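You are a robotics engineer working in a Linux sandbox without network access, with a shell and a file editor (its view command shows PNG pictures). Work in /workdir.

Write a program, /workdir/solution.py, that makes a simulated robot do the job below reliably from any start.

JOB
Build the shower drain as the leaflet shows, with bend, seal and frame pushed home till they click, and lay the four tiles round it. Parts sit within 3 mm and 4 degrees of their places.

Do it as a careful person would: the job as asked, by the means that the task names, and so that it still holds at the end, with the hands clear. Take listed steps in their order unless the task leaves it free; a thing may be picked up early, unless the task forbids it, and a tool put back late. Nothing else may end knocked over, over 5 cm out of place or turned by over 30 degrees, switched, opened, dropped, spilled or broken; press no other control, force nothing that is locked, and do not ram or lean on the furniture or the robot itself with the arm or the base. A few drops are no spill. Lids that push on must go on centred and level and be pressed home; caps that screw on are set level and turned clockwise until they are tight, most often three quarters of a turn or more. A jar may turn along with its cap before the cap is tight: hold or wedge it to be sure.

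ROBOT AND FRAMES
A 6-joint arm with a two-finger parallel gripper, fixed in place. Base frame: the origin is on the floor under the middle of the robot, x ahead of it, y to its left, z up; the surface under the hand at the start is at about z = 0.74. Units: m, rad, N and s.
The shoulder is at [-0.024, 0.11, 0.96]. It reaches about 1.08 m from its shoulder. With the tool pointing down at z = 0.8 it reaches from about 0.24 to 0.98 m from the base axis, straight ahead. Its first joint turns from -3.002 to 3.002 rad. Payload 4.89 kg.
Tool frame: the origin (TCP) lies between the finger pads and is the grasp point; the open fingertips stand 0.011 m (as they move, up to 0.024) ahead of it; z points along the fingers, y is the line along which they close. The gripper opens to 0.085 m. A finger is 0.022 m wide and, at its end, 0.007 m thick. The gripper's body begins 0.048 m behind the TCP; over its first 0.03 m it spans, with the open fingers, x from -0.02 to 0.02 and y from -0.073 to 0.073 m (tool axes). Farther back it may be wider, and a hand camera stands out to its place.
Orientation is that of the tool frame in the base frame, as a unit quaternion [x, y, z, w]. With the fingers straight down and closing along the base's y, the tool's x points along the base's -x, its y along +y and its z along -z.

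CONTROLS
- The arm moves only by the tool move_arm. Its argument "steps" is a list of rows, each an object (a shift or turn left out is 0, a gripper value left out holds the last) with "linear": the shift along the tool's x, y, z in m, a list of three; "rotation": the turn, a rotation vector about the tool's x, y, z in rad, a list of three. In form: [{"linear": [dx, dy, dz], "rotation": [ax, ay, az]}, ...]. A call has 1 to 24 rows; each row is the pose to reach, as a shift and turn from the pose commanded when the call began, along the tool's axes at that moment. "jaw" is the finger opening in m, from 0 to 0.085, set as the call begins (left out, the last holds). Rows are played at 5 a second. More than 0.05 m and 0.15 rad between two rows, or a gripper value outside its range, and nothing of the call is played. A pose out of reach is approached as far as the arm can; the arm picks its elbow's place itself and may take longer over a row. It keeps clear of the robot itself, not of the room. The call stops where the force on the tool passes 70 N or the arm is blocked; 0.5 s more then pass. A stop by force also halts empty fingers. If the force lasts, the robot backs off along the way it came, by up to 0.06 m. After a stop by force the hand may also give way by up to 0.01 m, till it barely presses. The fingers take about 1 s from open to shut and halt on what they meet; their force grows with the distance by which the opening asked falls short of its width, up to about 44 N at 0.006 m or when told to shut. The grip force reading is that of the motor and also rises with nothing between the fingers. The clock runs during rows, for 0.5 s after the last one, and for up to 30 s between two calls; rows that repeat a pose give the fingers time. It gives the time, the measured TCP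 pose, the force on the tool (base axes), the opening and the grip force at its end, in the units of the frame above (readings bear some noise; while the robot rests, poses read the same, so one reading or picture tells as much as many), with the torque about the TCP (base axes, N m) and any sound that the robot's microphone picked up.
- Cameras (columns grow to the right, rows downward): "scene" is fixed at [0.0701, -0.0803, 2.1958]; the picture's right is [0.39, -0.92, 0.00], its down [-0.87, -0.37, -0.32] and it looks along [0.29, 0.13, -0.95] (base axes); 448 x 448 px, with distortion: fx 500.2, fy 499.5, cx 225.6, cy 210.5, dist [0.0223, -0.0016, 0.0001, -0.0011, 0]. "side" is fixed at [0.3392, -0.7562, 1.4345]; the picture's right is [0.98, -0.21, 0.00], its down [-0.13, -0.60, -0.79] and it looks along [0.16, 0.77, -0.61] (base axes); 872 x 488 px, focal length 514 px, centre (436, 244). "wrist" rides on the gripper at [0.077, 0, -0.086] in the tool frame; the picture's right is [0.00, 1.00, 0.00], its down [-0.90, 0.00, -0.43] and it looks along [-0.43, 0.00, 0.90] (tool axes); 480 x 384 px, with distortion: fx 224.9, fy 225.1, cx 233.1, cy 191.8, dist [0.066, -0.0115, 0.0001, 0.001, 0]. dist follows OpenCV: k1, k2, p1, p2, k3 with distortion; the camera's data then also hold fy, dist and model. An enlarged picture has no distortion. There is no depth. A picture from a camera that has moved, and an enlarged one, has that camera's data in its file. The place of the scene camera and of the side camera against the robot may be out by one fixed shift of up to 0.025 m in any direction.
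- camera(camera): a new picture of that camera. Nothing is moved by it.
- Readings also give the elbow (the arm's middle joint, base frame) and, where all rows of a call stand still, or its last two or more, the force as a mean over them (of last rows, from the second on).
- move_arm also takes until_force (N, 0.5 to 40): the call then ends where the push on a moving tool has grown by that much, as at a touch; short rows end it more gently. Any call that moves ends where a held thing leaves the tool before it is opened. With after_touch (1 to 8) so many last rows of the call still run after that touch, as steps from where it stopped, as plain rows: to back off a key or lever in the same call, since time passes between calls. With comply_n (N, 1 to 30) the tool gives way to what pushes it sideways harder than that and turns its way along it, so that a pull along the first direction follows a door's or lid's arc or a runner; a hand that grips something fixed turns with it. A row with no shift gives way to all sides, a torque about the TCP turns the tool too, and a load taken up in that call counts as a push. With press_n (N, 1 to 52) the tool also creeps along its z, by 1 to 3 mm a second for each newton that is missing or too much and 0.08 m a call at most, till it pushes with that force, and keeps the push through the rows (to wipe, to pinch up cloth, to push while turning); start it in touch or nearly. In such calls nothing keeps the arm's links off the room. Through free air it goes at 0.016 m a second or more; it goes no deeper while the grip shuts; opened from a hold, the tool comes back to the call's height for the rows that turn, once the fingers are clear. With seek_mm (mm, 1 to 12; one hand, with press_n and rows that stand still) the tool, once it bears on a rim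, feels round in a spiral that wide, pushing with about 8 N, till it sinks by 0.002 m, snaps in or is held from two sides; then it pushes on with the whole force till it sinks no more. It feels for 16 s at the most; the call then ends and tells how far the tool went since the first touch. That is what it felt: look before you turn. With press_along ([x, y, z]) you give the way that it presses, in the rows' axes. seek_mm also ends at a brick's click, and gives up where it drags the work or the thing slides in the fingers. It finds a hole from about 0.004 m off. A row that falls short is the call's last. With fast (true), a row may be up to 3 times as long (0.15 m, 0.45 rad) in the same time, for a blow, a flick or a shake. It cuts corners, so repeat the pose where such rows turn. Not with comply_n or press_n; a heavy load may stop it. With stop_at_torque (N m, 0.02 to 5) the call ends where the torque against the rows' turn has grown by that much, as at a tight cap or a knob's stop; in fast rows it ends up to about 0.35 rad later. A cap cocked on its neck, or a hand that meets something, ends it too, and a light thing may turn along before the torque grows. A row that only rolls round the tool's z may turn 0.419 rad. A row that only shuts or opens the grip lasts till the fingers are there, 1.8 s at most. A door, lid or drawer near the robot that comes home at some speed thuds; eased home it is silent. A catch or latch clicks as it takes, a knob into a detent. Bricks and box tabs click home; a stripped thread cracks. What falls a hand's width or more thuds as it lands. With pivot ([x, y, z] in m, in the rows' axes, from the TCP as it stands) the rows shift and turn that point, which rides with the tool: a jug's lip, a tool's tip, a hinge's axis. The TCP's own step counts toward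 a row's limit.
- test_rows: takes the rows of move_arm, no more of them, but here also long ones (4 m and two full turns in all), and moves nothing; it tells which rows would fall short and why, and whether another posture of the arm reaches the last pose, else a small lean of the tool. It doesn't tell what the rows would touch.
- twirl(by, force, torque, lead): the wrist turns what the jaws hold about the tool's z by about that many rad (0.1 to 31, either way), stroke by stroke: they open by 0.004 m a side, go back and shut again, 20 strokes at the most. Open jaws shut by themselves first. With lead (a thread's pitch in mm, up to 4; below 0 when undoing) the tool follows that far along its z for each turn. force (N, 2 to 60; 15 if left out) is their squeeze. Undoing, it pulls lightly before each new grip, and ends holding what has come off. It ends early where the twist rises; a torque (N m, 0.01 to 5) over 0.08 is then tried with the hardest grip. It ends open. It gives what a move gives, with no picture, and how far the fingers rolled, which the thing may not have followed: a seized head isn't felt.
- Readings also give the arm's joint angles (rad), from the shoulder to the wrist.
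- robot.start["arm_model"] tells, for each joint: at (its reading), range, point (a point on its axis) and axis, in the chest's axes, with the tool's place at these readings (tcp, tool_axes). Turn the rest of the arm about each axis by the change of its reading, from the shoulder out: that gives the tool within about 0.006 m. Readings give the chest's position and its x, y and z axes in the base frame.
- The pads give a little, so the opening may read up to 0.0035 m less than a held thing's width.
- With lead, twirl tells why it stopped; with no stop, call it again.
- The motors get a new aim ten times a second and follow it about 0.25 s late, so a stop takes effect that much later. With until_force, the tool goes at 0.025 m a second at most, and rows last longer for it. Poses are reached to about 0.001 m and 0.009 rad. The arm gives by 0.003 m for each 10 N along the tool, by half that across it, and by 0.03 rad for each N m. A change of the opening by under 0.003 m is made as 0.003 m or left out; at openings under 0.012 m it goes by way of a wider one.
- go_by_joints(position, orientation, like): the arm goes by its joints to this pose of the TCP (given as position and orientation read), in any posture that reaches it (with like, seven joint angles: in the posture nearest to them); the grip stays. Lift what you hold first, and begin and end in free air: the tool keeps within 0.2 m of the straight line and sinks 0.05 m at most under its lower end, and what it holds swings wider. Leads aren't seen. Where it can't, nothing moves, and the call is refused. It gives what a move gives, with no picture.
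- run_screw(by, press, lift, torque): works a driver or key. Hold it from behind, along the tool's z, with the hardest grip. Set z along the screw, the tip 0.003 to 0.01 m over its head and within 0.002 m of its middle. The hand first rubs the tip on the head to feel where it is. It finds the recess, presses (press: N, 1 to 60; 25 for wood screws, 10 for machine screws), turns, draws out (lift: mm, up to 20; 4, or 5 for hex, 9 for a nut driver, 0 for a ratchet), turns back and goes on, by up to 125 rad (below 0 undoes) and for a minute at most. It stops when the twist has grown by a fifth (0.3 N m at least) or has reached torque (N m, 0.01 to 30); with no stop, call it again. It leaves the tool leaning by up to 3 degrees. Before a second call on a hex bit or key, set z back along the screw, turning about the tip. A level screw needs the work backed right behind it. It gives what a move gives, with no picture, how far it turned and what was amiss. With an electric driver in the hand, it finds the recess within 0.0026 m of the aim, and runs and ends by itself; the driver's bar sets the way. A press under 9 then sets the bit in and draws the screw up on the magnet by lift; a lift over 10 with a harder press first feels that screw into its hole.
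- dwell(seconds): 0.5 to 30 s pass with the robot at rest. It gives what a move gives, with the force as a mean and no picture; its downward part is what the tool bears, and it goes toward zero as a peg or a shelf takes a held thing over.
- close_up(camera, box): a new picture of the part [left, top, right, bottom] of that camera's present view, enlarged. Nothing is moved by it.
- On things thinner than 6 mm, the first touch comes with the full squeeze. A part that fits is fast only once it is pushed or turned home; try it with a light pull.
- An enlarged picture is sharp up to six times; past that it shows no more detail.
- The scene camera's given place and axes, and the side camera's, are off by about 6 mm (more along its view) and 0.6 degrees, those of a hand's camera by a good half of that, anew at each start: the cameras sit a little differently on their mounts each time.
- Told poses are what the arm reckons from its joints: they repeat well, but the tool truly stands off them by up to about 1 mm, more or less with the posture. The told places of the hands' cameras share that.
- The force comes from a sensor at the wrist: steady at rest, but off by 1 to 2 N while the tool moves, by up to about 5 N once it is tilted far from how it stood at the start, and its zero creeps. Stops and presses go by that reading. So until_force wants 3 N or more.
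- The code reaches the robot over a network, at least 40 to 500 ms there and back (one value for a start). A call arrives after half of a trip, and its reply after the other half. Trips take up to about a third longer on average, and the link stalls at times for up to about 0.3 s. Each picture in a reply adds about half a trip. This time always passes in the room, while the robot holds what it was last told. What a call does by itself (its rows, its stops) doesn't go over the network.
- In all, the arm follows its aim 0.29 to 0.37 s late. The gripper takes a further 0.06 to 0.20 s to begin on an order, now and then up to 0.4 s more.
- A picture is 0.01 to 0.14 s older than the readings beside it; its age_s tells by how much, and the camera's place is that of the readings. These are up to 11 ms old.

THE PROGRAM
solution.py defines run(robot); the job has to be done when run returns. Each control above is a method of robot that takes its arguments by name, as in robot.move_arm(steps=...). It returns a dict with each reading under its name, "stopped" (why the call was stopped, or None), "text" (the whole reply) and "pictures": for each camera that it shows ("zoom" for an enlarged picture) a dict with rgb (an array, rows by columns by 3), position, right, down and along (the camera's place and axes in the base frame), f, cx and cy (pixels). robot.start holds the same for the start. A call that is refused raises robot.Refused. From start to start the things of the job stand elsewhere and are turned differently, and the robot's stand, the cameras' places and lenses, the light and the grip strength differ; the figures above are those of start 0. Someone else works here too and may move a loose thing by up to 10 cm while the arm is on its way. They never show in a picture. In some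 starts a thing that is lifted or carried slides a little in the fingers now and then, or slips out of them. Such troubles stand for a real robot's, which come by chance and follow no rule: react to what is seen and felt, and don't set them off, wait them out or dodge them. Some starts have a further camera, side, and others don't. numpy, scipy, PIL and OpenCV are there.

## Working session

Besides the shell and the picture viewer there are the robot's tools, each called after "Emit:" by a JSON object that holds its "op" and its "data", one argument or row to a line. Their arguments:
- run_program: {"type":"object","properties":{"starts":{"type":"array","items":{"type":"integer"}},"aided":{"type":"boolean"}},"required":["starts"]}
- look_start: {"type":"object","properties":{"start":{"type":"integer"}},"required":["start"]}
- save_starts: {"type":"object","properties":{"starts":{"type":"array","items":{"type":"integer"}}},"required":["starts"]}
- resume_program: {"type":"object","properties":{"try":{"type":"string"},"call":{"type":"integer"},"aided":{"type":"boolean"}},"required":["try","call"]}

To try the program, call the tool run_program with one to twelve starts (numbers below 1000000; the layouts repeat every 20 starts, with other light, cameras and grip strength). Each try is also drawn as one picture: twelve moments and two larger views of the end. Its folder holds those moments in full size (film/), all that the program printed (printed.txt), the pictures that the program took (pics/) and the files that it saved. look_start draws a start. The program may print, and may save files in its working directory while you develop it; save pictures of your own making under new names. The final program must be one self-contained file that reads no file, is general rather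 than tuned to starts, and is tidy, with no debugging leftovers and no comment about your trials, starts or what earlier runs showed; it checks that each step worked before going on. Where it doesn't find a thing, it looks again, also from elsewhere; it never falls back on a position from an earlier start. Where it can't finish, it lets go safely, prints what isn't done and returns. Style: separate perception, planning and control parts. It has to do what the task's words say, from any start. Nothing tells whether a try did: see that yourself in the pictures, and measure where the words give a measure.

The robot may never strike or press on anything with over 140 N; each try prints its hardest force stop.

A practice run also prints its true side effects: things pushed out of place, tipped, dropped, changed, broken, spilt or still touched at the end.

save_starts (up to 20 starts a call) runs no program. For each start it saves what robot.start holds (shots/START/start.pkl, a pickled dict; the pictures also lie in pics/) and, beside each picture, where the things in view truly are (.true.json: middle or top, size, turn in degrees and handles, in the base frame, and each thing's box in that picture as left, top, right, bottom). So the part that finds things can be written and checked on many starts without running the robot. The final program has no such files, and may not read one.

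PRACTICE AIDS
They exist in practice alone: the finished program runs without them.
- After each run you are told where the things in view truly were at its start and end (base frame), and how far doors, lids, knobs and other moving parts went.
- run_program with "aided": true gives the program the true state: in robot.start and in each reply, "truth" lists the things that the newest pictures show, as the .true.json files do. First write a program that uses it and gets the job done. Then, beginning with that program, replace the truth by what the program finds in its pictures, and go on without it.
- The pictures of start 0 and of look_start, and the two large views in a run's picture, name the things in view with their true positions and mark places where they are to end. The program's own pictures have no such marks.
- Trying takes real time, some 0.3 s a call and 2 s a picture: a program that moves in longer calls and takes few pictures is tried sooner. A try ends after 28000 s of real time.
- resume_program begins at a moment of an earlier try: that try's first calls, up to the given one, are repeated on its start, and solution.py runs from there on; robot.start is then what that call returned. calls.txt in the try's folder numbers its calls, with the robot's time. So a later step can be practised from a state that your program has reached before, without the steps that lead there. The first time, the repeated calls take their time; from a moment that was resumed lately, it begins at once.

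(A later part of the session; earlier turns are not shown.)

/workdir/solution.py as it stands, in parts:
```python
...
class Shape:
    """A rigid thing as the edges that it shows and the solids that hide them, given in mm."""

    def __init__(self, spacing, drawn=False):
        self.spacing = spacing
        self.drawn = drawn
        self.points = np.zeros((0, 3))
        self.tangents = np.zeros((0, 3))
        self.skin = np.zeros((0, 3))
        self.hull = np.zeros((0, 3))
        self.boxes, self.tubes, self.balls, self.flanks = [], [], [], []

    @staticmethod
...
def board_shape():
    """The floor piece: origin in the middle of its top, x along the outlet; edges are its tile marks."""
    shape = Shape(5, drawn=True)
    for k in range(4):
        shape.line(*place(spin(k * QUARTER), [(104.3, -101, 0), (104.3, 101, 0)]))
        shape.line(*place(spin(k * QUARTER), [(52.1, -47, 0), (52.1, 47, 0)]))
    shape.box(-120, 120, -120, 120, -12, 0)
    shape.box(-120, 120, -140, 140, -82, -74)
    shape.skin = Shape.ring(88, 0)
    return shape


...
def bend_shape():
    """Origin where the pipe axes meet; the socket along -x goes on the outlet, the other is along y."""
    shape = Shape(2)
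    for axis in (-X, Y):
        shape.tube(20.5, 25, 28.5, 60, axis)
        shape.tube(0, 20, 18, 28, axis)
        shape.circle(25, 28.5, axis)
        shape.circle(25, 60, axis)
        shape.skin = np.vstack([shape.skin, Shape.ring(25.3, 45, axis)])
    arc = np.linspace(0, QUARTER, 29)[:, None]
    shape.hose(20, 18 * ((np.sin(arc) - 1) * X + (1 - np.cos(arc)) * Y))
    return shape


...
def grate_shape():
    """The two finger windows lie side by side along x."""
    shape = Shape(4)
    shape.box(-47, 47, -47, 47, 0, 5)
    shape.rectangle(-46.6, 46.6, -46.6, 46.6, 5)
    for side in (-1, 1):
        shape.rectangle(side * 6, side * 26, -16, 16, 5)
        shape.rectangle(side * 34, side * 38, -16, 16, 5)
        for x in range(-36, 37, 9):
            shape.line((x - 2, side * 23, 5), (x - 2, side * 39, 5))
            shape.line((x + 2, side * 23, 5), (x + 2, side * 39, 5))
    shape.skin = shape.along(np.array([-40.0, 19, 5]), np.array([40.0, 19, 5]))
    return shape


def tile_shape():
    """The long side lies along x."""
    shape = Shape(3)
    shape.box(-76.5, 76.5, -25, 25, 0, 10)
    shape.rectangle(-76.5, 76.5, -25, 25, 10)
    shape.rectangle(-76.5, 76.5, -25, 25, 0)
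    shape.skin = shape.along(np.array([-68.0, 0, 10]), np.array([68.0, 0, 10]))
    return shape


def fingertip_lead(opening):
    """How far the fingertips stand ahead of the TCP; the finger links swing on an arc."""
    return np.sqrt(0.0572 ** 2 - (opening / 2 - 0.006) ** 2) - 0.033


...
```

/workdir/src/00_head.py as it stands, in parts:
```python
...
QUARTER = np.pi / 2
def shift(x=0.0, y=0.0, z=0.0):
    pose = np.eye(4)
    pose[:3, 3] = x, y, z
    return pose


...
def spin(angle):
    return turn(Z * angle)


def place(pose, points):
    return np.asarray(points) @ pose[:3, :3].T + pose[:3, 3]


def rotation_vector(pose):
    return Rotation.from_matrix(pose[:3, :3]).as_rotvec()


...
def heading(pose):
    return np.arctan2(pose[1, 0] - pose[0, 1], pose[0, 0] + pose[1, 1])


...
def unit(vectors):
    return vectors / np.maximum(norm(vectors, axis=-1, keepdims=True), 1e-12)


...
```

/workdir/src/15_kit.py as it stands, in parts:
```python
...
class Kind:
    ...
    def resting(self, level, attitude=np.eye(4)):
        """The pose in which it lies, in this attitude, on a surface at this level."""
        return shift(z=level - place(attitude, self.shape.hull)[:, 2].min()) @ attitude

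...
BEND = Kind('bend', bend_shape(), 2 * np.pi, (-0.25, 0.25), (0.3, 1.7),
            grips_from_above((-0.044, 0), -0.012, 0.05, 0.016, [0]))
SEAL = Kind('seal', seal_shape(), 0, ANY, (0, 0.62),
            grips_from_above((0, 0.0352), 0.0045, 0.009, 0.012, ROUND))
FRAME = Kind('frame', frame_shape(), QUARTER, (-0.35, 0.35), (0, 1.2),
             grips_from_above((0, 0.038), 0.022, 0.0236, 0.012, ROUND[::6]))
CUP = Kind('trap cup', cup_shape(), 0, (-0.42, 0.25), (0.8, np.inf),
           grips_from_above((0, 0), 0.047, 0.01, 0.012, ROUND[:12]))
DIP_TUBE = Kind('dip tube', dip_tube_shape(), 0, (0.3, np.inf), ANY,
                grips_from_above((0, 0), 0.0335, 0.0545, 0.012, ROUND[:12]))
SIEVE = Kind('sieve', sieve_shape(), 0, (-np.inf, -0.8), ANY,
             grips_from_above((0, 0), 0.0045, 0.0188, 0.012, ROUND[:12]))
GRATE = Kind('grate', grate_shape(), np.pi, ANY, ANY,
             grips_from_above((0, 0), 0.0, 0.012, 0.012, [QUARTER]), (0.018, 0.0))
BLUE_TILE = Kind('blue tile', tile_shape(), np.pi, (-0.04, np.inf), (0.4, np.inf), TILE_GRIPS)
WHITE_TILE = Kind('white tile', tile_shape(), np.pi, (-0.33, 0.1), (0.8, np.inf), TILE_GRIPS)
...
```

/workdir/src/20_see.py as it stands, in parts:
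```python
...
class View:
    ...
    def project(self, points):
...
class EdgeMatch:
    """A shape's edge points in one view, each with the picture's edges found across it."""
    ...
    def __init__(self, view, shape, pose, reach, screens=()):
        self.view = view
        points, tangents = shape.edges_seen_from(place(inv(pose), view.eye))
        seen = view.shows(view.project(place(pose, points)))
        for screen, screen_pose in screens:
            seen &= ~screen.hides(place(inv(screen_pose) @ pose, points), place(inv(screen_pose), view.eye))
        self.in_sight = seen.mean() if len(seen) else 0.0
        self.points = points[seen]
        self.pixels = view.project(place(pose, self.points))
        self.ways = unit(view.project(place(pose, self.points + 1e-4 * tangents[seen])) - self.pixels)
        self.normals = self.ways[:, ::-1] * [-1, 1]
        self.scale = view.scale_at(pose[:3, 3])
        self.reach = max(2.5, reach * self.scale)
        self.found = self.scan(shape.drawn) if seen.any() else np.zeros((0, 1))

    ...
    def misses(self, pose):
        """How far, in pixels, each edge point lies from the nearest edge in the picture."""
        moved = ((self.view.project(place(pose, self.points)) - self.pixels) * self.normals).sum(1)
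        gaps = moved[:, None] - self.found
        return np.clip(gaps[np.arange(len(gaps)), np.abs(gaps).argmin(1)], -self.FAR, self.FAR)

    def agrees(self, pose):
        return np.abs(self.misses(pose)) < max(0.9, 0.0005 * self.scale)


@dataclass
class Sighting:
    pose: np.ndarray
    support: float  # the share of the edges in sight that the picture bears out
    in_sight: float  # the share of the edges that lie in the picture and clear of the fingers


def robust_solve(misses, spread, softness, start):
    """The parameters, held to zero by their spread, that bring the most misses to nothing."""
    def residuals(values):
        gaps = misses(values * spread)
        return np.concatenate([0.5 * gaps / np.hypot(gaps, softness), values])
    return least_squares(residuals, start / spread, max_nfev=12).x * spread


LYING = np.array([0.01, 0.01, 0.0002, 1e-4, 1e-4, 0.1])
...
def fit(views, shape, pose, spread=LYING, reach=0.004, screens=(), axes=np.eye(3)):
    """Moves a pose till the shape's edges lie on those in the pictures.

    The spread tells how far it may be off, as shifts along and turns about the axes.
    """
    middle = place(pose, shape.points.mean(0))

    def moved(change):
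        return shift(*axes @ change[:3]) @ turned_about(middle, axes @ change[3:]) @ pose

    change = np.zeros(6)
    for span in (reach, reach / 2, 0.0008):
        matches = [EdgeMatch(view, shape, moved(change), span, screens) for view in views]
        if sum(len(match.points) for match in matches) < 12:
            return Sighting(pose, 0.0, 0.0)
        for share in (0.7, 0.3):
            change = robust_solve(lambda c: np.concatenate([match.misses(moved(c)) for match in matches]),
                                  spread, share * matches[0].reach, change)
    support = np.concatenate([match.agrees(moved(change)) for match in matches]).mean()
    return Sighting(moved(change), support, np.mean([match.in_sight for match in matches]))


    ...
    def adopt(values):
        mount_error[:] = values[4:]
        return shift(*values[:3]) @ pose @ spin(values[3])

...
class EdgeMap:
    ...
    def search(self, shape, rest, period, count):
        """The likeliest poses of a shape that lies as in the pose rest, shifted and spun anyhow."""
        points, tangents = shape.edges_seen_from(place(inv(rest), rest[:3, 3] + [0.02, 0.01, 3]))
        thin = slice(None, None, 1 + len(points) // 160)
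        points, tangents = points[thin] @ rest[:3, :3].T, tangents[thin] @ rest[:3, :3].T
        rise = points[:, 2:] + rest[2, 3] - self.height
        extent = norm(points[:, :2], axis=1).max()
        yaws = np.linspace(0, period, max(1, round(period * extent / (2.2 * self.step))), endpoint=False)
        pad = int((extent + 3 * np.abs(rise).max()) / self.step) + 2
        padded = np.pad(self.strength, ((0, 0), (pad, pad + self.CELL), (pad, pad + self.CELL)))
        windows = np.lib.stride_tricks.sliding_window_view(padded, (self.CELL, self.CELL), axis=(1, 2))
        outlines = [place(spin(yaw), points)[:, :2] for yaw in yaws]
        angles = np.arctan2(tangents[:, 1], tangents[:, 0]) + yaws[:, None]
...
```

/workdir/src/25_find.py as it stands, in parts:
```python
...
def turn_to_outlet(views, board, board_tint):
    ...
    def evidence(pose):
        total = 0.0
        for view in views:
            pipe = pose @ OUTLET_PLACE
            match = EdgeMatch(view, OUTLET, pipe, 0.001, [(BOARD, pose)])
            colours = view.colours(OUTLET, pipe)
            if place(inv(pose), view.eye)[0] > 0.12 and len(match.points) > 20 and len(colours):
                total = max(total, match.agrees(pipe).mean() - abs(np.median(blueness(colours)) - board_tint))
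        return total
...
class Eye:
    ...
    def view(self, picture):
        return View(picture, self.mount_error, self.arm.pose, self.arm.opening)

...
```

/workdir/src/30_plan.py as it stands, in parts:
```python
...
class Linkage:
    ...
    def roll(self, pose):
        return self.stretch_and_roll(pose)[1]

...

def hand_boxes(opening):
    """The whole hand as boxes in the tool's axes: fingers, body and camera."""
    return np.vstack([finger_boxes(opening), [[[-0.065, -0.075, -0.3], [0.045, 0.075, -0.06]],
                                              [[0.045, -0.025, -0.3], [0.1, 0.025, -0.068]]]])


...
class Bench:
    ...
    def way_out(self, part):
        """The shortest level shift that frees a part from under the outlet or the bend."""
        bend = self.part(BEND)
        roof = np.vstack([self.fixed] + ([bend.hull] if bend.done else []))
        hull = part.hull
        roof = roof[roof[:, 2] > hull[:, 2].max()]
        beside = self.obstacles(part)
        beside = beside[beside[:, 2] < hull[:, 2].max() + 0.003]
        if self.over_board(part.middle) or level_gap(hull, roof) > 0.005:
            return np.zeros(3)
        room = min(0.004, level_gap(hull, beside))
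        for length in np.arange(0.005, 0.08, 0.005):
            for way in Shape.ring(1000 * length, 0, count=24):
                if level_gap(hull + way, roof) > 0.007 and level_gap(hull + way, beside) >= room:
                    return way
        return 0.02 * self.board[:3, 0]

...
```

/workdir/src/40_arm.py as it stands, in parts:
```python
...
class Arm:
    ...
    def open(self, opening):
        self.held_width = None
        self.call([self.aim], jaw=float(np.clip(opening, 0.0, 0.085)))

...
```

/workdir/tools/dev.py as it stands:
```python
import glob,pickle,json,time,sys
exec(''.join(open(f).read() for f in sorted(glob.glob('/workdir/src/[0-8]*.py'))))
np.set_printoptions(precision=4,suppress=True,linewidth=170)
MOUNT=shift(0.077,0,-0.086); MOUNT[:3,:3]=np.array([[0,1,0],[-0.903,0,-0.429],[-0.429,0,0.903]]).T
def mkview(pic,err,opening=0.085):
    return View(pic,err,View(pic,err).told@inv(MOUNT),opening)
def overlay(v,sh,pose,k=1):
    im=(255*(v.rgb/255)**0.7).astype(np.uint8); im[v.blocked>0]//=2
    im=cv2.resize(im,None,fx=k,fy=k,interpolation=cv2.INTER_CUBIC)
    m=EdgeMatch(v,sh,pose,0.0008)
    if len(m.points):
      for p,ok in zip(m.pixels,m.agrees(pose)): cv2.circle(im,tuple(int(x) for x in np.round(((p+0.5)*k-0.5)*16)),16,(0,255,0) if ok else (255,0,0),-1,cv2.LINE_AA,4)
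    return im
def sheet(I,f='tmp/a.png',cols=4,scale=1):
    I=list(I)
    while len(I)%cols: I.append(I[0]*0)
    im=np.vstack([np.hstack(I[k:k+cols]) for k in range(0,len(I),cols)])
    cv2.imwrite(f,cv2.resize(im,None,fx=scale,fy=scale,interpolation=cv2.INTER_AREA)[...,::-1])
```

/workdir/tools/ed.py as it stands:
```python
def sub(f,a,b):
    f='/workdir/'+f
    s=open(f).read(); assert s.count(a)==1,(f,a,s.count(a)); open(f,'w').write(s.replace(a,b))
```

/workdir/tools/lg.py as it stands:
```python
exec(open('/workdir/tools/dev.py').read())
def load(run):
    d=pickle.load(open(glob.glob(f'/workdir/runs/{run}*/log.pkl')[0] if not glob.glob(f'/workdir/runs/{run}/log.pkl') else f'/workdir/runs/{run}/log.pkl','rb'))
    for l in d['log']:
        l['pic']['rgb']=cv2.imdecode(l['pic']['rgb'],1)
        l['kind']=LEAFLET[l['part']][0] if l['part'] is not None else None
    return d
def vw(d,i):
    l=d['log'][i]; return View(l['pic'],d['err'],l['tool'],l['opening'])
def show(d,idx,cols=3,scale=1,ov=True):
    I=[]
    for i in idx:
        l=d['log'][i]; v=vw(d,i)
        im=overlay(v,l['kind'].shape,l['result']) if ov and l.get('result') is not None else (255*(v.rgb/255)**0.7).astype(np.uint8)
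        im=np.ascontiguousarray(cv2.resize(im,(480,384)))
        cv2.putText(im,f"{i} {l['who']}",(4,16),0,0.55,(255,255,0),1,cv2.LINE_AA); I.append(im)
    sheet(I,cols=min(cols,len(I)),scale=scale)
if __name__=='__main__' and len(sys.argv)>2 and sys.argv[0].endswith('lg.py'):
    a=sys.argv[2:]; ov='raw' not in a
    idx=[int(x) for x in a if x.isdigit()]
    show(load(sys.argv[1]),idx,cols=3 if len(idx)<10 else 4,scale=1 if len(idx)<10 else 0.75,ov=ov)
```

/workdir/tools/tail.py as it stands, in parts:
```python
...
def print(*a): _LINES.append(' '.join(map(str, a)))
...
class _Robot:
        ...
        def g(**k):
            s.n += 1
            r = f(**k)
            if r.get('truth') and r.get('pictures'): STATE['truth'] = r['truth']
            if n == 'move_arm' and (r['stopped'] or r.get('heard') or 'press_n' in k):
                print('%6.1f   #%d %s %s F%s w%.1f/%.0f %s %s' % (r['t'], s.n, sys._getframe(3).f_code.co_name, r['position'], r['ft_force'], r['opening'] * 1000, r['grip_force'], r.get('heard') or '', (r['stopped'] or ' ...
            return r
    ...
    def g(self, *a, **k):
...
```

View /workdir/tmp/a.png

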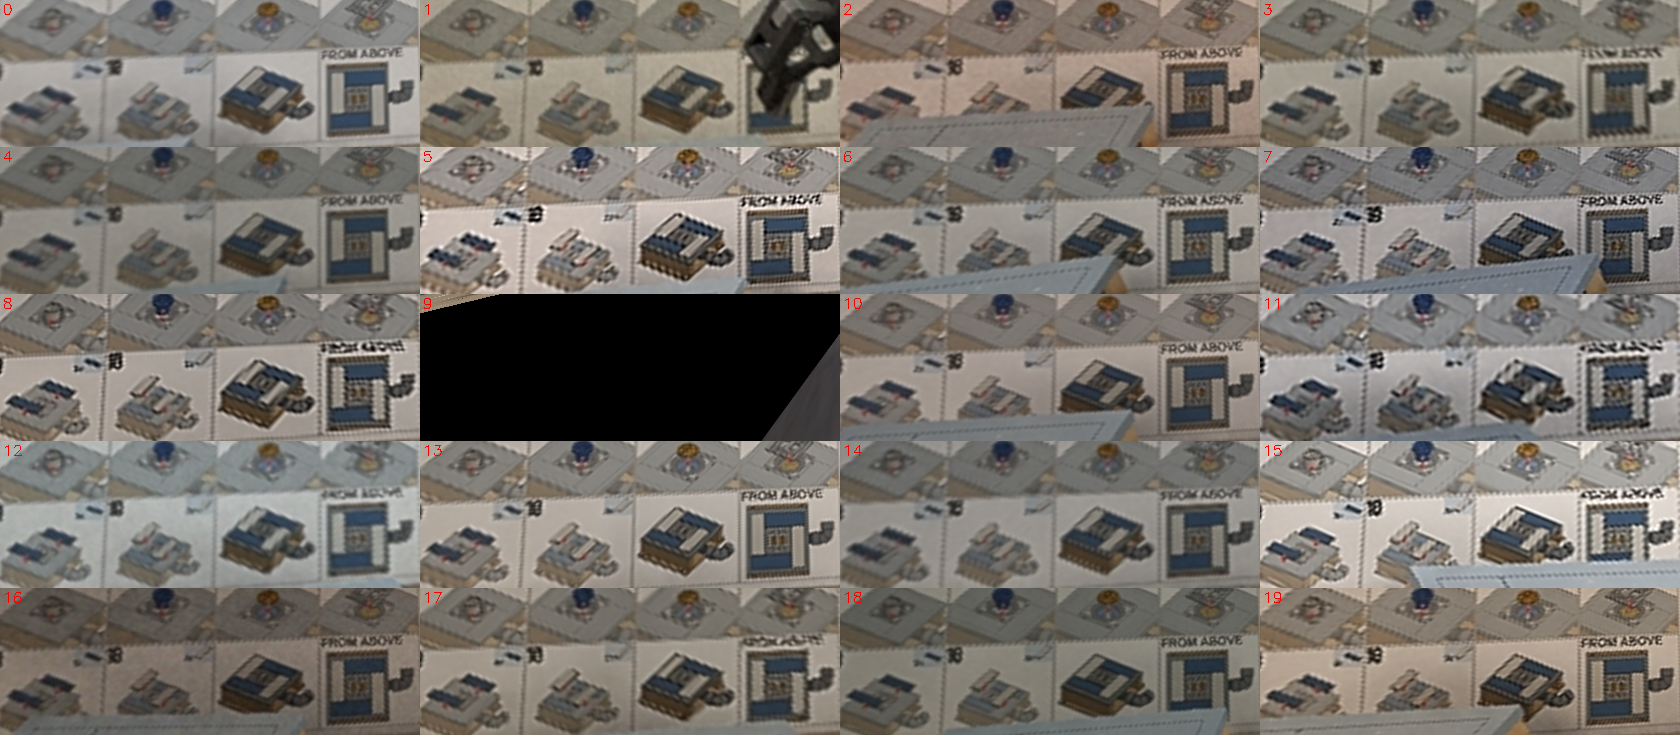

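```bash
cd /workdir; cp -r src src_v1
cat > src/10_shapes.py <<'EOF'
def ring(radius, height, axis=Z, count=36):
    """Points in metres on a circle that is given in mm."""
    angle = np.linspace(0, 2 * np.pi, count, endpoint=False)[:, None]
    first = np.roll(axis, 1)
    spokes = np.cos(angle) * first + np.sin(angle) * np.cross(axis, first)
    return (radius * spokes + height * axis) / 1000


class Shape:
    """A rigid thing as the edges that it shows and the solids that hide them, given in mm.

    Edges within its outline count by crease_weight. Those of a drawn shape are dark lines.
    """

    def __init__(self, spacing, crease_weight=0.3, drawn=False):
        self.spacing, self.crease_weight, self.drawn = spacing, crease_weight, drawn
        self.points = np.zeros((0, 3))
        self.tangents = np.zeros((0, 3))
        self.skin = np.zeros((0, 3))  # where its colour is read
        self.hull = np.zeros((0, 3))  # points all over its surface
        self.solids = []  # functions that tell which points lie inside
        self.flanks = []  # round walls, whose outline depends on the viewpoint

    def along(self, start, end):
        start, end = np.array(start, float), np.array(end, float)
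        count = max(2, round(norm(end - start) / self.spacing))
        return (start + (np.arange(count)[:, None] + 0.5) / count * (end - start)) / 1000

    def add_edge(self, points, tangents):
        self.points = np.vstack([self.points, points])
        self.tangents = np.vstack([self.tangents, unit(np.broadcast_to(tangents, points.shape))])

    def line(self, start, end):
        self.add_edge(self.along(start, end), np.subtract(end, start))

    def rectangle(self, x0, x1, y0, y1, z):
        corners = [(x0, y0, z), (x1, y0, z), (x1, y1, z), (x0, y1, z)]
        for k in range(4):
            self.line(corners[k - 1], corners[k])

    def circles(self, *rims, axis=Z):
        for radius, height in rims:
            points = ring(radius, height, axis, round(2 * np.pi * radius / self.spacing))
            self.add_edge(points, np.cross(axis, points))

    def box(self, xs, ys, zs, bore=0.0):
        low, high = np.sort([xs, ys, zs]).T / 1000

        def inside(points):
            return ((points > low) & (points < high)).all(-1) & (norm(points[..., :2], axis=-1) >= bore / 1000)
        self.solids.append(inside)
        ticks = [np.linspace(a, b, 2 + int((b - a) / 0.007)) for a, b in zip(low, high)]
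        grid = np.stack(np.meshgrid(*ticks), -1).reshape(-1, 3)
        outer = ((grid == low) | (grid == high)).any(1) & (norm(grid[:, :2], axis=1) >= bore / 1000)
        self.hull = np.vstack([self.hull, grid[outer]])

    def lathe(self, *profile, axis=Z):
        """A turned solid; its profile of (radius, height) runs upward on the outside."""
        profile = np.array(profile, float)
        origin = np.array([0, profile[:, 1].min() - 1])
        corners = np.round((profile - origin) * 10).astype(np.int32)
        section = cv2.fillPoly(np.zeros(corners.max(0)[::-1] + 10, np.uint8), [corners], 1)
        section = cv2.erode(section, np.ones((3, 3))).T > 0

        def inside(points):
            height = points @ axis
            radius = np.sqrt(np.maximum((points * points).sum(-1) - height * height, 0))
            return section[np.minimum(10000 * radius, len(section) - 1).astype(int),
                           np.clip(10000 * height - 10 * origin[1], 0, section.shape[1] - 1).astype(int)]
        self.solids.append(inside)
        for start, end in zip(profile, np.roll(profile, -1, axis=0)):
            for radius, height in np.linspace(start, end, 1 + int(norm(end - start) / 8), endpoint=False):
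                self.hull = np.vstack([self.hull, ring(radius, height, axis, 4 * (2 + int(radius / 5)))])
            if start[0] == end[0] and end[1] > start[1] + 5:
                self.flanks.append((start[0] / 1000, self.along(start[1] * axis, end[1] * axis), axis))

    def hose(self, radius, spine):
        balls = spine[::4] / 1000
        self.flanks.append((radius / 1000, spine / 1000, unit(np.gradient(spine, axis=0))))
        self.solids.append(lambda points: (norm(points[..., None, :] - balls, axis=-1) < 0.00099 * radius).any(-1))
        self.hull = np.vstack([self.hull] + [centre + ring(radius, 0, axis, 16) for centre in balls for axis in (X, Y, Z)])

    def meets(self, points, ways):
        """Which of the rays from the points (own axes) run into the thing."""
        probes = points + 0.0006 * np.arange(1, 46)[:, None, None] ** 1.35 * unit(ways)
        met = np.zeros(len(points), bool)
        for inside in self.solids:
            met |= inside(probes).any(0)
        return met

    def hides(self, points, eye):
        return self.meets(points, eye - points)

    def edges_seen_from(self, eye):
        """The points, tangents and weights of all edges and outlines in sight of an eye (own axes)."""
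        points, tangents = [self.points], [self.tangents]
        for radius, spine, axis in self.flanks:
            across = np.cross(axis, np.cross(eye - spine, axis))
            cosine = radius / np.maximum(norm(across, axis=1, keepdims=True), radius)
            sideways = cosine[:, 0] < 0.7
            for side in (-1, 1):
                aside = side * np.sqrt(1 - cosine ** 2) * np.cross(axis, unit(across))
                points.append((spine + radius * (cosine * unit(across) + aside))[sideways])
                tangents.append(np.broadcast_to(axis, spine.shape)[sideways])
        points, tangents = np.vstack(points), np.vstack(tangents)
        seen = ~self.hides(points, eye)
        points, tangents = points[seen], tangents[seen]
        return points, tangents, np.where(self.meets(points, points - eye), self.crease_weight, 1.0)


def board_shape():
    """The floor piece: origin in the middle of its top, x along the outlet; edges are its tile marks."""
    shape = Shape(5, 1.0, drawn=True)
    for k in range(4):
        shape.line(*place(spin(k * QUARTER), [(104.3, -101, 0), (104.3, 101, 0)]))
        shape.line(*place(spin(k * QUARTER), [(52.1, -47, 0), (52.1, 47, 0)]))
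    shape.box((-120, 120), (-120, 120), (-12, 0), bore=44)
    shape.box((-120, 120), (-140, 140), (-82, -74))
    for side in (-1, 1):
        shape.box((-118, 118), (side * 85, side * 115), (-74, -12))
    shape.lathe((0, -70), (37, -70), (45, -12), (45, 0), (42, 0), (40.4, -2), (40.4, -12), (33.2, -12),
                (33.2, -66), (0, -66))
    shape.flanks.clear()
    shape.skin = ring(88, 0)
    return shape


def outlet_shape():
    """The outlet pipe, along x."""
    shape = Shape(2)
    shape.lathe((16, 122), (20, 122), (20, 158), (19, 160), (16, 160), axis=X)
    shape.circles((19, 160), axis=X)
    shape.skin = shape.along((135, 0, 20.1), (155, 0, 20.1))
    return shape


def bend_shape():
    """Origin where the pipe axes meet; the socket along -x goes on the outlet, the other is along y."""
    shape = Shape(2)
    for axis in (-X, Y):
        shape.lathe((0, 20), (20, 20), (20, 27), (25, 29.5), (25, 60), (20.5, 60), (20.5, 29), (0, 29), axis=axis)
        shape.circles((25, 29.5), (25, 60), (20.5, 60), axis=axis)
        shape.skin = np.vstack([shape.skin, ring(25.3, 45, axis)])
    arc = np.linspace(0, QUARTER, 29)[:, None]
    shape.hose(20, 18 * ((np.sin(arc) - 1) * X + (1 - np.cos(arc)) * Y))
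    return shape


def seal_shape():
    shape = Shape(3, 0.1)
    profile = [(32, 0), (38.5, 0), (40, 1.5), (40, 12), (34, 12), (32, 10)]
    shape.lathe(*profile)
    shape.circles(*profile)
    shape.skin = np.vstack([ring(36.5, 12), ring(35.5, 0)])
    return shape


def frame_shape():
    shape = Shape(3, 0.6)
    shape.lathe((28, 0), (30, 0), (32, 2), (32, 30), (42.4, 30), (42.4, 33), (30, 33), (28, 31))
    shape.box((-50, 50), (-50, 50), (30, 32.5), bore=40)
    for side in (-1, 1):
        shape.box((side * 47.5, side * 50), (-50, 50), (30, 40))
        shape.box((-50, 50), (side * 47.5, side * 50), (30, 40))
    shape.rectangle(-49.8, 49.8, -49.8, 49.8, 40)
    shape.rectangle(-50, 50, -50, 50, 30)
    shape.circles((42.4, 33), (28, 31), (28, 0), (32, 2), (32.1, 29.9))
    shape.skin = np.vstack([ring(36, 33), ring(29.5, 0), ring(32.1, 18)])
    return shape


def cup_shape():
    shape = Shape(2)
    shape.lathe((0, 0), (22.7, 0), (25.2, 2.5), (25.2, 41.7), (27.4, 42), (27.4, 45), (22, 45), (22, 4), (5, 4),
                (5, 65), (0, 65))
    shape.circles((27.4, 45), (27.4, 42), (22, 45), (25.2, 2.5), (22.7, 0))
    shape.skin = np.vstack([ring(24.7, 45), ring(25.4, 20), ring(15, 0)])
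    return shape


def dip_tube_shape():
    shape = Shape(2)
    shape.lathe((14.5, 0), (17, 0), (17, 35), (27.3, 35), (27.3, 42), (18.4, 42), (14.5, 38))
    shape.circles((27.3, 42), (27.3, 35), (14.5, 38), (17, 0), (14.5, 0))
    shape.skin = np.vstack([ring(22, 42), ring(17.1, 14), ring(23, 35)])
    return shape


def sieve_shape():
    shape = Shape(2)
    shape.lathe((7, 0), (27, 0), (27, 3), (9.3, 3), (9.3, 12), (5.7, 12), (5.7, 1.5))
    shape.circles((27, 3), (27, 0), (9.3, 12), (5.7, 12), (5.7, 1.5))
    shape.skin = np.vstack([ring(18, 3), ring(18, 0)])
    return shape


def grate_shape():
    """The two finger windows lie side by side along x."""
    shape = Shape(4, 0.6)
    shape.box((-6, 6), (-16, 16), (0, 5))
    shape.rectangle(-46.8, 46.8, -46.8, 46.8, 5)
    for side in (-1, 1):
        shape.box((-47, 47), (side * 16, side * 47), (0, 5))
        shape.box((side * 26, side * 47), (-16, 16), (0, 5))
        shape.rectangle(side * 6, side * 26, -16, 16, 5)
        shape.rectangle(side * 34, side * 38, -16, 16, 5)
        for x in range(-36, 37, 9):
            shape.line((x - 2, side * 23, 5), (x - 2, side * 39, 5))
            shape.line((x + 2, side * 23, 5), (x + 2, side * 39, 5))
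    shape.skin = shape.along((-40, 19, 5), (40, 19, 5))
    return shape


def tile_shape():
    """The long side lies along x."""
    shape = Shape(3)
    shape.box((-76.4, 76.4), (-24.9, 24.9), (0, 10))
    for height in (0, 10):
        shape.rectangle(-76.4, 76.4, -24.9, 24.9, height)
    shape.skin = shape.along((-68, 0, 10), (68, 0, 10))
    return shape


def fingertip_lead(opening):
    """How far the fingertips stand ahead of the TCP; the finger links swing on an arc."""
    return np.sqrt(0.0572 ** 2 - (opening / 2 - 0.006) ** 2) - 0.033


def finger_boxes(opening):
    """Both fingers with their links as boxes (low corner, high corner) in the tool's axes."""
    half, tip = opening / 2, fingertip_lead(opening)
    one_side = np.array([[[-0.011, half, tip - 0.008], [0.011, half + 0.0075, tip]],
                         [[-0.011, half, tip - 0.036], [0.011, half + 0.013, tip - 0.008]],
                         [[-0.015, half, tip - 0.056], [0.015, half + 0.034, tip - 0.036]],
                         [[-0.020, half, -0.06], [0.020, min(half + 0.055, 0.075), tip - 0.056]],
                         [[-0.020, 0.0, -0.06], [0.020, half, -0.047]]])
    return np.vstack([one_side, np.sort(one_side * [1, -1, 1], axis=1)])


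def hand_boxes(opening):
    """The whole hand: fingers, knuckles, body, plug and camera."""
    return np.vstack([finger_boxes(opening), [[[-0.022, -0.075, -0.105], [0.022, 0.075, -0.06]],
                                              [[-0.042, -0.05, -0.33], [0.042, 0.05, -0.095]],
                                              [[-0.057, -0.02, -0.13], [-0.03, 0.02, -0.084]],
                                              [[0.04, -0.02, -0.13], [0.1, 0.02, -0.078]]]])


def lowest_of(boxes, tool):
    """The height of the lowest corner of boxes that ride with the tool."""
    return tool[2, 3] + (boxes * tool[2, :3]).min(1).sum(1).min()


EOF
python3 - <<'EOF'
exec(open('tools/ed.py').read())
f='src/20_see.py'
sub(f,"points, tangents = shape.edges_seen_from(place(inv(pose), view.eye))","points, tangents, weights = shape.edges_seen_from(place(inv(pose), view.eye))")
sub(f,"        self.points = points[seen]\n","        self.points, self.weights = points[seen], weights[seen]\n")
sub(f,'''        return np.abs(self.misses(pose)) < max(0.9, 0.0005 * self.scale)
''','''        return np.abs(self.misses(pose)) < max(0.9, 0.0005 * self.scale)


def support_of(matches, pose):
    """The share of the edges in sight that the pictures bear out."""
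    total = sum(match.weights.sum() for match in matches)
    return sum(match.weights @ match.agrees(pose) for match in matches) / max(total, 1e-9)
''')
sub(f,"    support: float  # the share of the edges in sight that the picture bears out\n","    support: float\n")
sub(f,'''def robust_solve(misses, spread, softness, start):
    """The parameters, held to zero by their spread, that bring the most misses to nothing."""
    def residuals(values):
        gaps = misses(values * spread)
        return np.concatenate([0.5 * gaps / np.hypot(gaps, softness), values])
    return least_squares(residuals, start / spread, max_nfev=12).x * spread
''','''def solve(matches, pose_of, spread, values):
    """The values, held to zero by their spread, whose pose lays the most edges on the pictures'."""
    gains = 0.5 * np.sqrt(np.concatenate([match.weights for match in matches]))

    def residuals(scaled, softness):
        pose = pose_of(scaled * spread)
        gaps = np.concatenate([match.misses(pose) for match in matches])
        return np.concatenate([gains * gaps / np.hypot(gaps, softness), scaled])
    for share in (0.7, 0.3):
        values = least_squares(residuals, values / spread, args=[share * matches[0].reach], max_nfev=12).x * spread
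    return values
''')
sub(f,'''        for share in (0.7, 0.3):
            change = robust_solve(lambda c: np.concatenate([match.misses(moved(c)) for match in matches]),
                                  spread, share * matches[0].reach, change)
    support = np.concatenate([match.agrees(moved(change)) for match in matches]).mean()
    return Sighting(moved(change), support, np.mean([match.in_sight for match in matches]))
''','''        change = solve(matches, moved, spread, change)
    return Sighting(moved(change), support_of(matches, moved(change)), np.mean([match.in_sight for match in matches]))
''')
sub(f,'''        for share in (0.7, 0.3):
            values = robust_solve(lambda v: np.concatenate([match.misses(adopt(v)) for match in matches]),
                                  spread, share * matches[0].reach, values)
    found = adopt(values)
    return Sighting(found, min(match.agrees(found).mean() for match in matches), 1.0)
''','''        values = solve(matches, adopt, spread, values)
    found = adopt(values)
    return Sighting(found, min(support_of([match], found) for match in matches), 1.0)
''')
sub(f,'''        points, tangents = shape.edges_seen_from(place(inv(rest), rest[:3, 3] + [0.02, 0.01, 3]))
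        thin = slice(None, None, 1 + len(points) // 160)
''','''        points, tangents, weights = shape.edges_seen_from(place(inv(rest), rest[:3, 3] + [0.02, 0.01, 3]))
        thin = np.searchsorted(np.cumsum(weights), (np.arange(120) + 0.5) / 120 * weights.sum())
''')
sub('src/25_find.py',"match.agrees(pipe).mean()","support_of([match], pipe)")
EOF
cat > tmp/t8.py <<'EOF'
# per-circle residuals of the models in look_closely views (LYING fit)
exec(open('tools/lg.py').read())
D=[load(r) for r in ['010_start0']+[f'011_start{s}' for s in range(1,9)]]
import collections
for who,spread in (('look_closely',LYING*[1,1,.1,1,1,1]),('check_hold',None)):
  for kind in (BEND,SEAL,FRAME,CUP,DIP_TUBE,SIEVE,GRATE,BLUE_TILE,WHITE_TILE):
    R=collections.defaultdict(list); S=[]
    for d in D:
        for i,l in enumerate(d['log']):
            if l['who']!=who or l['kind'] is not kind or l.get('result') is None: continue
            v=vw(d,i)
            if who=='look_closely':
                P=l['result'].copy(); P[2,3]=kind.resting(d['board'][2,3]-0.082+kind.stands_on[0])[2,3]
                f=fit([v],kind.shape,P,spread,0.002)
            else:
                f=fit([v],kind.shape,l['tool']@inv(l['hold']),np.array([.001,.0005,.00002,.01,.0005,.02]),0.002,axes=l['tool'][:3,:3])
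            S.append(round(f.support,2))
            if f.support<0.5: continue
            m=EdgeMatch(v,kind.shape,f.pose,0.0012); mis=m.misses(f.pose)
            p=m.points
            if kind in(GRATE,BLUE_TILE,WHITE_TILE,BEND): continue
            r=norm(p[:,:2],axis=1); sq=np.abs(p[:,:2]).max(1)>0.0495
            out=unit(p*[1,1,0]); g=((v.project(place(f.pose,p+1e-3*out))-m.pixels)*m.normals).sum(1)
            for k in range(len(p)):
                R[(round(1000*(np.abs(p[k,:2]).max() if sq[k] else r[k]),1),round(1000*p[k,2],1),m.weights[k]==1)].append(-mis[k]/g[k] if abs(mis[k])<20 else np.nan)
    print(who,kind.name,*sorted(S)[:12])
    print('    ',' '.join('(%g,%g)%s:%+.2f/%d%%'%(k[0],k[1],'O' if k[2] else 'c',np.nanmedian(a),100*np.mean(np.isfinite(a))) for k,a in sorted(R.items()) if len(a)>60 and np.isfinite(a).any()))
EOF
sed -i 's/^def hand_boxes(opening):/def hand_boxes_old(opening):/; s/Shape.ring/ring/' src/30_plan.py; time python3 tmp/t8.py
```

```text
look_closely bend 0.82 0.86 0.86 0.87 0.89 0.9 0.9 0.9
     
look_closely seal 0.64 0.68 0.68 0.7 0.71 0.73 0.74 0.74 0.74 0.75
     (32,0)O:+0.61/100% (32,10)c:+0.56/99% (32,10)O:+0.26/99% (34,12)c:-0.09/84% (40,1.5)O:-0.21/97% (40,12)c:-0.24/94% (40,12)O:-0.17/100%
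look_closely frame 0.86 0.86 0.87 0.87 0.87 0.88 0.88 0.9 0.9 0.91
     (28,0)O:+0.02/88% (28,31)c:-0.15/99% (28,31)O:-0.05/98% (42.4,33)c:+0.13/100% (49.8,40)c:-0.09/99% (49.8,40)O:-0.07/99% (50,30)O:-0.00/92%
look_closely trap cup 0.9 0.94 0.95 0.95 0.95 0.95 0.96 0.96 0.96 0.96 0.96 0.96
     (22,45)c:-0.05/100% (25.2,2.5)O:-0.34/100% (27.4,42)c:-0.54/95% (27.4,42)O:-0.06/100% (27.4,45)c:+0.09/98% (27.4,45)O:-0.10/100%
look_closely dip tube 0.98 0.98 0.99 0.99 0.99 0.99 0.99 0.99 0.99 1.0
     (14.5,0)O:+0.12/99% (14.5,38)c:-0.03/100% (14.5,38)O:-0.18/100% (27.3,35)O:+0.02/100% (27.3,42)c:+0.06/99% (27.3,42)O:-0.01/100%
look_closely sieve 0.95 0.95 0.96 0.96 0.98 0.98 0.98 0.98 0.98 0.99 1.0
     (5.7,1.5)O:-0.01/100% (5.7,12)c:+0.02/100% (5.7,12)O:+0.07/100% (9.3,12)c:-0.00/93% (27,0)O:+0.04/100% (27,3)c:+0.22/100% (27,3)O:+0.09/100%
look_closely grate 0.85 0.91 0.93 0.93 0.96 0.97 0.98 0.99
     
look_closely blue tile 0.64 0.73 0.74 0.76 0.77 0.79 0.8 0.84 0.87 0.88 0.89 0.9
     
look_closely white tile 0.61 0.9 0.91 0.93 0.95 0.95 0.95 0.96 0.96 0.98 0.99 0.99
     
check_hold bend 0.7 0.72 0.83 0.83 0.83 0.84 0.86 0.86 0.87 0.87 0.87 0.87
     
check_hold seal 0.24 0.66 0.73 0.77 0.79 0.8 0.8 0.83 0.84
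     (32,0)O:+0.74/100% (32,10)c:+0.51/100% (32,10)O:+0.24/93% (34,12)c:+0.03/83% (40,1.5)O:-0.06/97% (40,12)c:+0.09/92% (40,12)O:-0.06/100%
check_hold frame 0.17 0.63 0.7 0.71 0.73 0.76 0.76 0.81 0.83
     (28,0)O:+0.20/64% (28,31)c:+0.12/99% (28,31)O:-0.05/100% (42.4,33)c:+0.16/99% (49.8,40)c:-0.01/99% (49.8,40)O:-0.01/86% (50,30)O:-0.02/81%
check_hold trap cup 0.53 0.81 0.83 0.86 0.86 0.9 0.91 0.92 0.93
     (22,45)c:+0.19/95% (25.2,2.5)O:-0.03/100% (27.4,42)c:-0.62/81% (27.4,42)O:+0.02/100% (27.4,45)c:+0.22/91% (27.4,45)O:-0.04/91%
check_hold dip tube 0.89 0.91 0.92 0.92 0.93 0.94 0.95 0.99
     (14.5,0)O:+0.28/100% (14.5,38)c:-0.03/100% (14.5,38)O:-0.21/100% (17,0)O:-0.38/99% (27.3,35)c:-0.04/78% (27.3,35)O:+0.02/100% (27.3,42)c:+0.07/99% (27.3,42)O:-0.09/100%
check_hold sieve 0.97 0.99 0.99 0.99 0.99 1.0 1.0
     (5.7,12)c:+0.04/100% (9.3,12)c:+0.11/99% (27,0)O:-0.00/100% (27,3)c:+0.15/100% (27,3)O:+0.06/100%
check_hold grate 0.95 0.96 0.96 0.98 0.99 0.99 1.0 1.0
     
check_hold blue tile 0.58 0.59 0.68 0.69 0.7 0.71 0.73 0.77 0.79 0.79 0.83 0.84
     
check_hold white tile 0.53 0.55 0.73 0.74 0.75 0.86 0.87 0.88 0.92 0.94 0.96 0.98
     
real	0m17.082s
user	0m16.688s
sys	0m0.563s
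```

```bash
cd /workdir; python3 - <<'EOF'
exec(open('tools/ed.py').read())
f='src/10_shapes.py'
sub(f,"[(32, 0), (38.5, 0), (40, 1.5), (40, 12), (34, 12), (32, 10)]","[(32.6, 0), (38.4, 0), (39.9, 1.5), (39.9, 12), (34, 12), (32.5, 10.5)]")
sub(f,"(22.7, 0), (25.2, 2.5), (25.2, 41.7)","(22.5, 0), (25, 2.5), (25, 41.7)")
sub(f,"(22, 45), (25.2, 2.5), (22.7, 0))","(22, 45), (25, 2.5), (22.5, 0))")
sub(f,"ring(25.4, 20)","ring(25.2, 20)")
sub(f,"shape.lathe((14.5, 0), (17, 0), (17, 35)","shape.lathe((14.5, 0), (16.4, 0), (17, 0.6), (17, 35)")
sub(f,"(14.5, 38), (17, 0), (14.5, 0))","(14.4, 38), (17, 0.6), (14.5, 0.3))")
EOF
cat > tmp/t9.py <<'EOF'
exec(open('tools/lg.py').read())
D=[load(r) for r in ['010_start0']+[f'011_start{s}' for s in range(1,9)]]
def mk(a,b,a0,b0,z0,second=None):
    s=Shape(3); s.box((-a,a),(-b,b),(z0,10)); s.rectangle(-a,a,-b,b,10); s.rectangle(-a0,a0,-b0,b0,z0); return s
for dims in ((76.5,25,76.5,25,0),(76.3,24.8,76.3,24.8,0),(76.1,24.6,76.3,24.8,0),(76.0,24.5,76.3,24.8,0),(75.8,24.3,76.3,24.8,0),(76.5,24.6,76.5,24.8,0)):
  sh=mk(*dims); out=[]
  for who in ('look_closely','check_hold','inspect'):
    for kind in (BLUE_TILE,WHITE_TILE):
        S=[]
        for d in D:
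            for i,l in enumerate(d['log']):
                if l['who']!=who or l['kind'] is not kind or l.get('result') is None: continue
                v=vw(d,i)
                if who=='check_hold': f=fit([v],sh,l['tool']@inv(l['hold']),np.array([.001,.0005,.00002,.01,.0005,.02]),0.002,axes=l['tool'][:3,:3])
                else: f=fit([v],sh,shift(*l['result'][:2,3],d['board'][2,3]-0.082*(who[0]=='l'))@spin(heading(l['result'])),LYING*[1,1,.1,1,1,1],0.002)
                S.append(f.support)
        out.append('%s%s %.2f/%.2f'%(who[0],kind.name[0],np.percentile(S,10),np.median(S)))
  print(dims,*out)
EOF
python3 tmp/t9.py; python3 tmp/t8.py | grep -A1 seal
```

```text
(76.5, 25, 76.5, 25, 0) lb 0.73/0.85 lw 0.81/0.94 cb 0.59/0.73 cw 0.54/0.85 ib 0.75/0.87 iw 0.76/0.86
(76.3, 24.8, 76.3, 24.8, 0) lb 0.74/0.85 lw 0.93/0.99 cb 0.73/0.84 cw 0.65/0.85 ib 0.80/0.90 iw 0.83/0.93
(76.1, 24.6, 76.3, 24.8, 0) lb 0.78/0.88 lw 0.67/0.82 cb 0.84/0.95 cw 0.60/0.75 ib 0.82/0.90 iw 0.78/0.90
(76.0, 24.5, 76.3, 24.8, 0) lb 0.78/0.89 lw 0.59/0.66 cb 0.84/0.95 cw 0.67/0.72 ib 0.76/0.91 iw 0.73/0.79
(75.8, 24.3, 76.3, 24.8, 0) lb 0.72/0.85 lw 0.48/0.58 cb 0.68/0.87 cw 0.60/0.68 ib 0.70/0.90 iw 0.57/0.63
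(76.5, 24.6, 76.5, 24.8, 0) lb 0.75/0.85 lw 0.65/0.83 cb 0.77/0.93 cw 0.61/0.73 ib 0.78/0.89 iw 0.73/0.86
look_closely seal 0.9 0.98 0.98 0.99 0.99 0.99 0.99 0.99 0.99 1.0
     (32.5,10.5)c:-0.13/98% (32.5,10.5)O:-0.10/98% (32.6,0)O:-0.01/100% (34,12)c:-0.10/85% (39.9,1.5)O:-0.05/97% (39.9,12)c:-0.19/92% (39.9,12)O:-0.10/100%
--
check_hold seal 0.27 0.88 0.93 0.94 0.95 0.95 0.95 0.95 0.96
     (32.5,10.5)c:-0.03/100% (32.5,10.5)O:-0.05/94% (32.6,0)O:+0.18/100% (34,12)c:-0.01/84% (39.9,1.5)O:+0.03/96% (39.9,12)c:+0.16/94% (39.9,12)O:-0.04/100%
```

```bash
cd /workdir; python3 - <<'EOF'
exec(open('tools/ed.py').read())
f='src/10_shapes.py'
sub(f,'''def tile_shape():
    """The long side lies along x."""
    shape = Shape(3)
    shape.box((-76.4, 76.4), (-24.9, 24.9), (0, 10))
    for height in (0, 10):
        shape.rectangle(-76.4, 76.4, -24.9, 24.9, height)
''','''def tile_shape(inset=0.0):
    """The long side lies along x; the colour of the face ends by inset short of the sides."""
    shape = Shape(3)
    shape.box((-76.3, 76.3), (-24.8, 24.8), (0, 10 - 4 * inset))
    shape.box((inset - 76.3, 76.3 - inset), (inset - 24.8, 24.8 - inset), (5, 10))
    shape.rectangle(-76.3, 76.3, -24.8, 24.8, 0)
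    shape.rectangle(inset - 76.3, 76.3 - inset, inset - 24.8, 24.8 - inset, 10)
''')
sub('src/15_kit.py',"Kind('blue tile', tile_shape()","Kind('blue tile', tile_shape(0.25)")
EOF
cat > tmp/t10.py <<'EOF'
exec(open('tools/lg.py').read())
I=[]
for run,i in (('011_start7',23),('011_start1',26),('011_start4',31),('011_start8',29),('011_start4',27),('011_start1',83)):
    d=load(run); l=d['log'][i]; v=vw(d,i); T=l['tool']; E=T@inv(l['hold']); k=l['kind']
    best=max((fit([v],k.shape,shift(*T[:3,2]*z)@E,np.array([.003,.002,.003,.05,.1,.03]),0.003,axes=T[:3,:3]) for z in (0,.003,.006)),key=lambda f:f.support)
    D=inv(T)@best.pose@inv(E)@T
    print(run,k.name,round(best.support,2),1000*(place(D,[0,0,.02])-[0,0,.02]),np.degrees(rotation_vector(D)))
    I.append(overlay(v,k.shape,best.pose))
sheet(I,cols=3)
EOF
python3 tmp/t10.py; grep -B1 'check_hold seal' runs/011_start7/log.txt
```

```text
011_start7 seal 0.91 [ 2.3366 -1.6572 -1.7178] [-0.591   0.3734 -0.0014]
011_start1 frame 0.81 [ 0.2054 -0.6065  0.3054] [1.985  0.6129 0.4939]
011_start4 trap cup 0.94 [-0.0261 -0.327   6.8866] [ 0.4472  0.0711 -0.0003]
011_start8 frame 0.73 [ 0.5248 -0.9769  0.7455] [0.5232 0.7966 0.7109]
011_start4 frame 0.68 [ 0.3006 -0.0311  0.4801] [-0.5574  1.576  -0.2435]
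011_start1 white tile 0.9 [ 0.1536 -0.8871  0.918 ] [ 0.0434  0.8965 -0.3991]
 157.8 #69 p22 look_closely seal True (577.2 -52.4 741.4 h0.0 t0.0) [0.62] [([0.577, -0.05, 0.746], 171.0, 0)]
 168.8 #75 p23 check_hold seal moved [0. 0. 0.] [-0. -0. -0.] [0.29] w8.9 [0.7802 0.0759 0.8645] [([0.781, 0.075, 0.865], -178.0, 1)]
```

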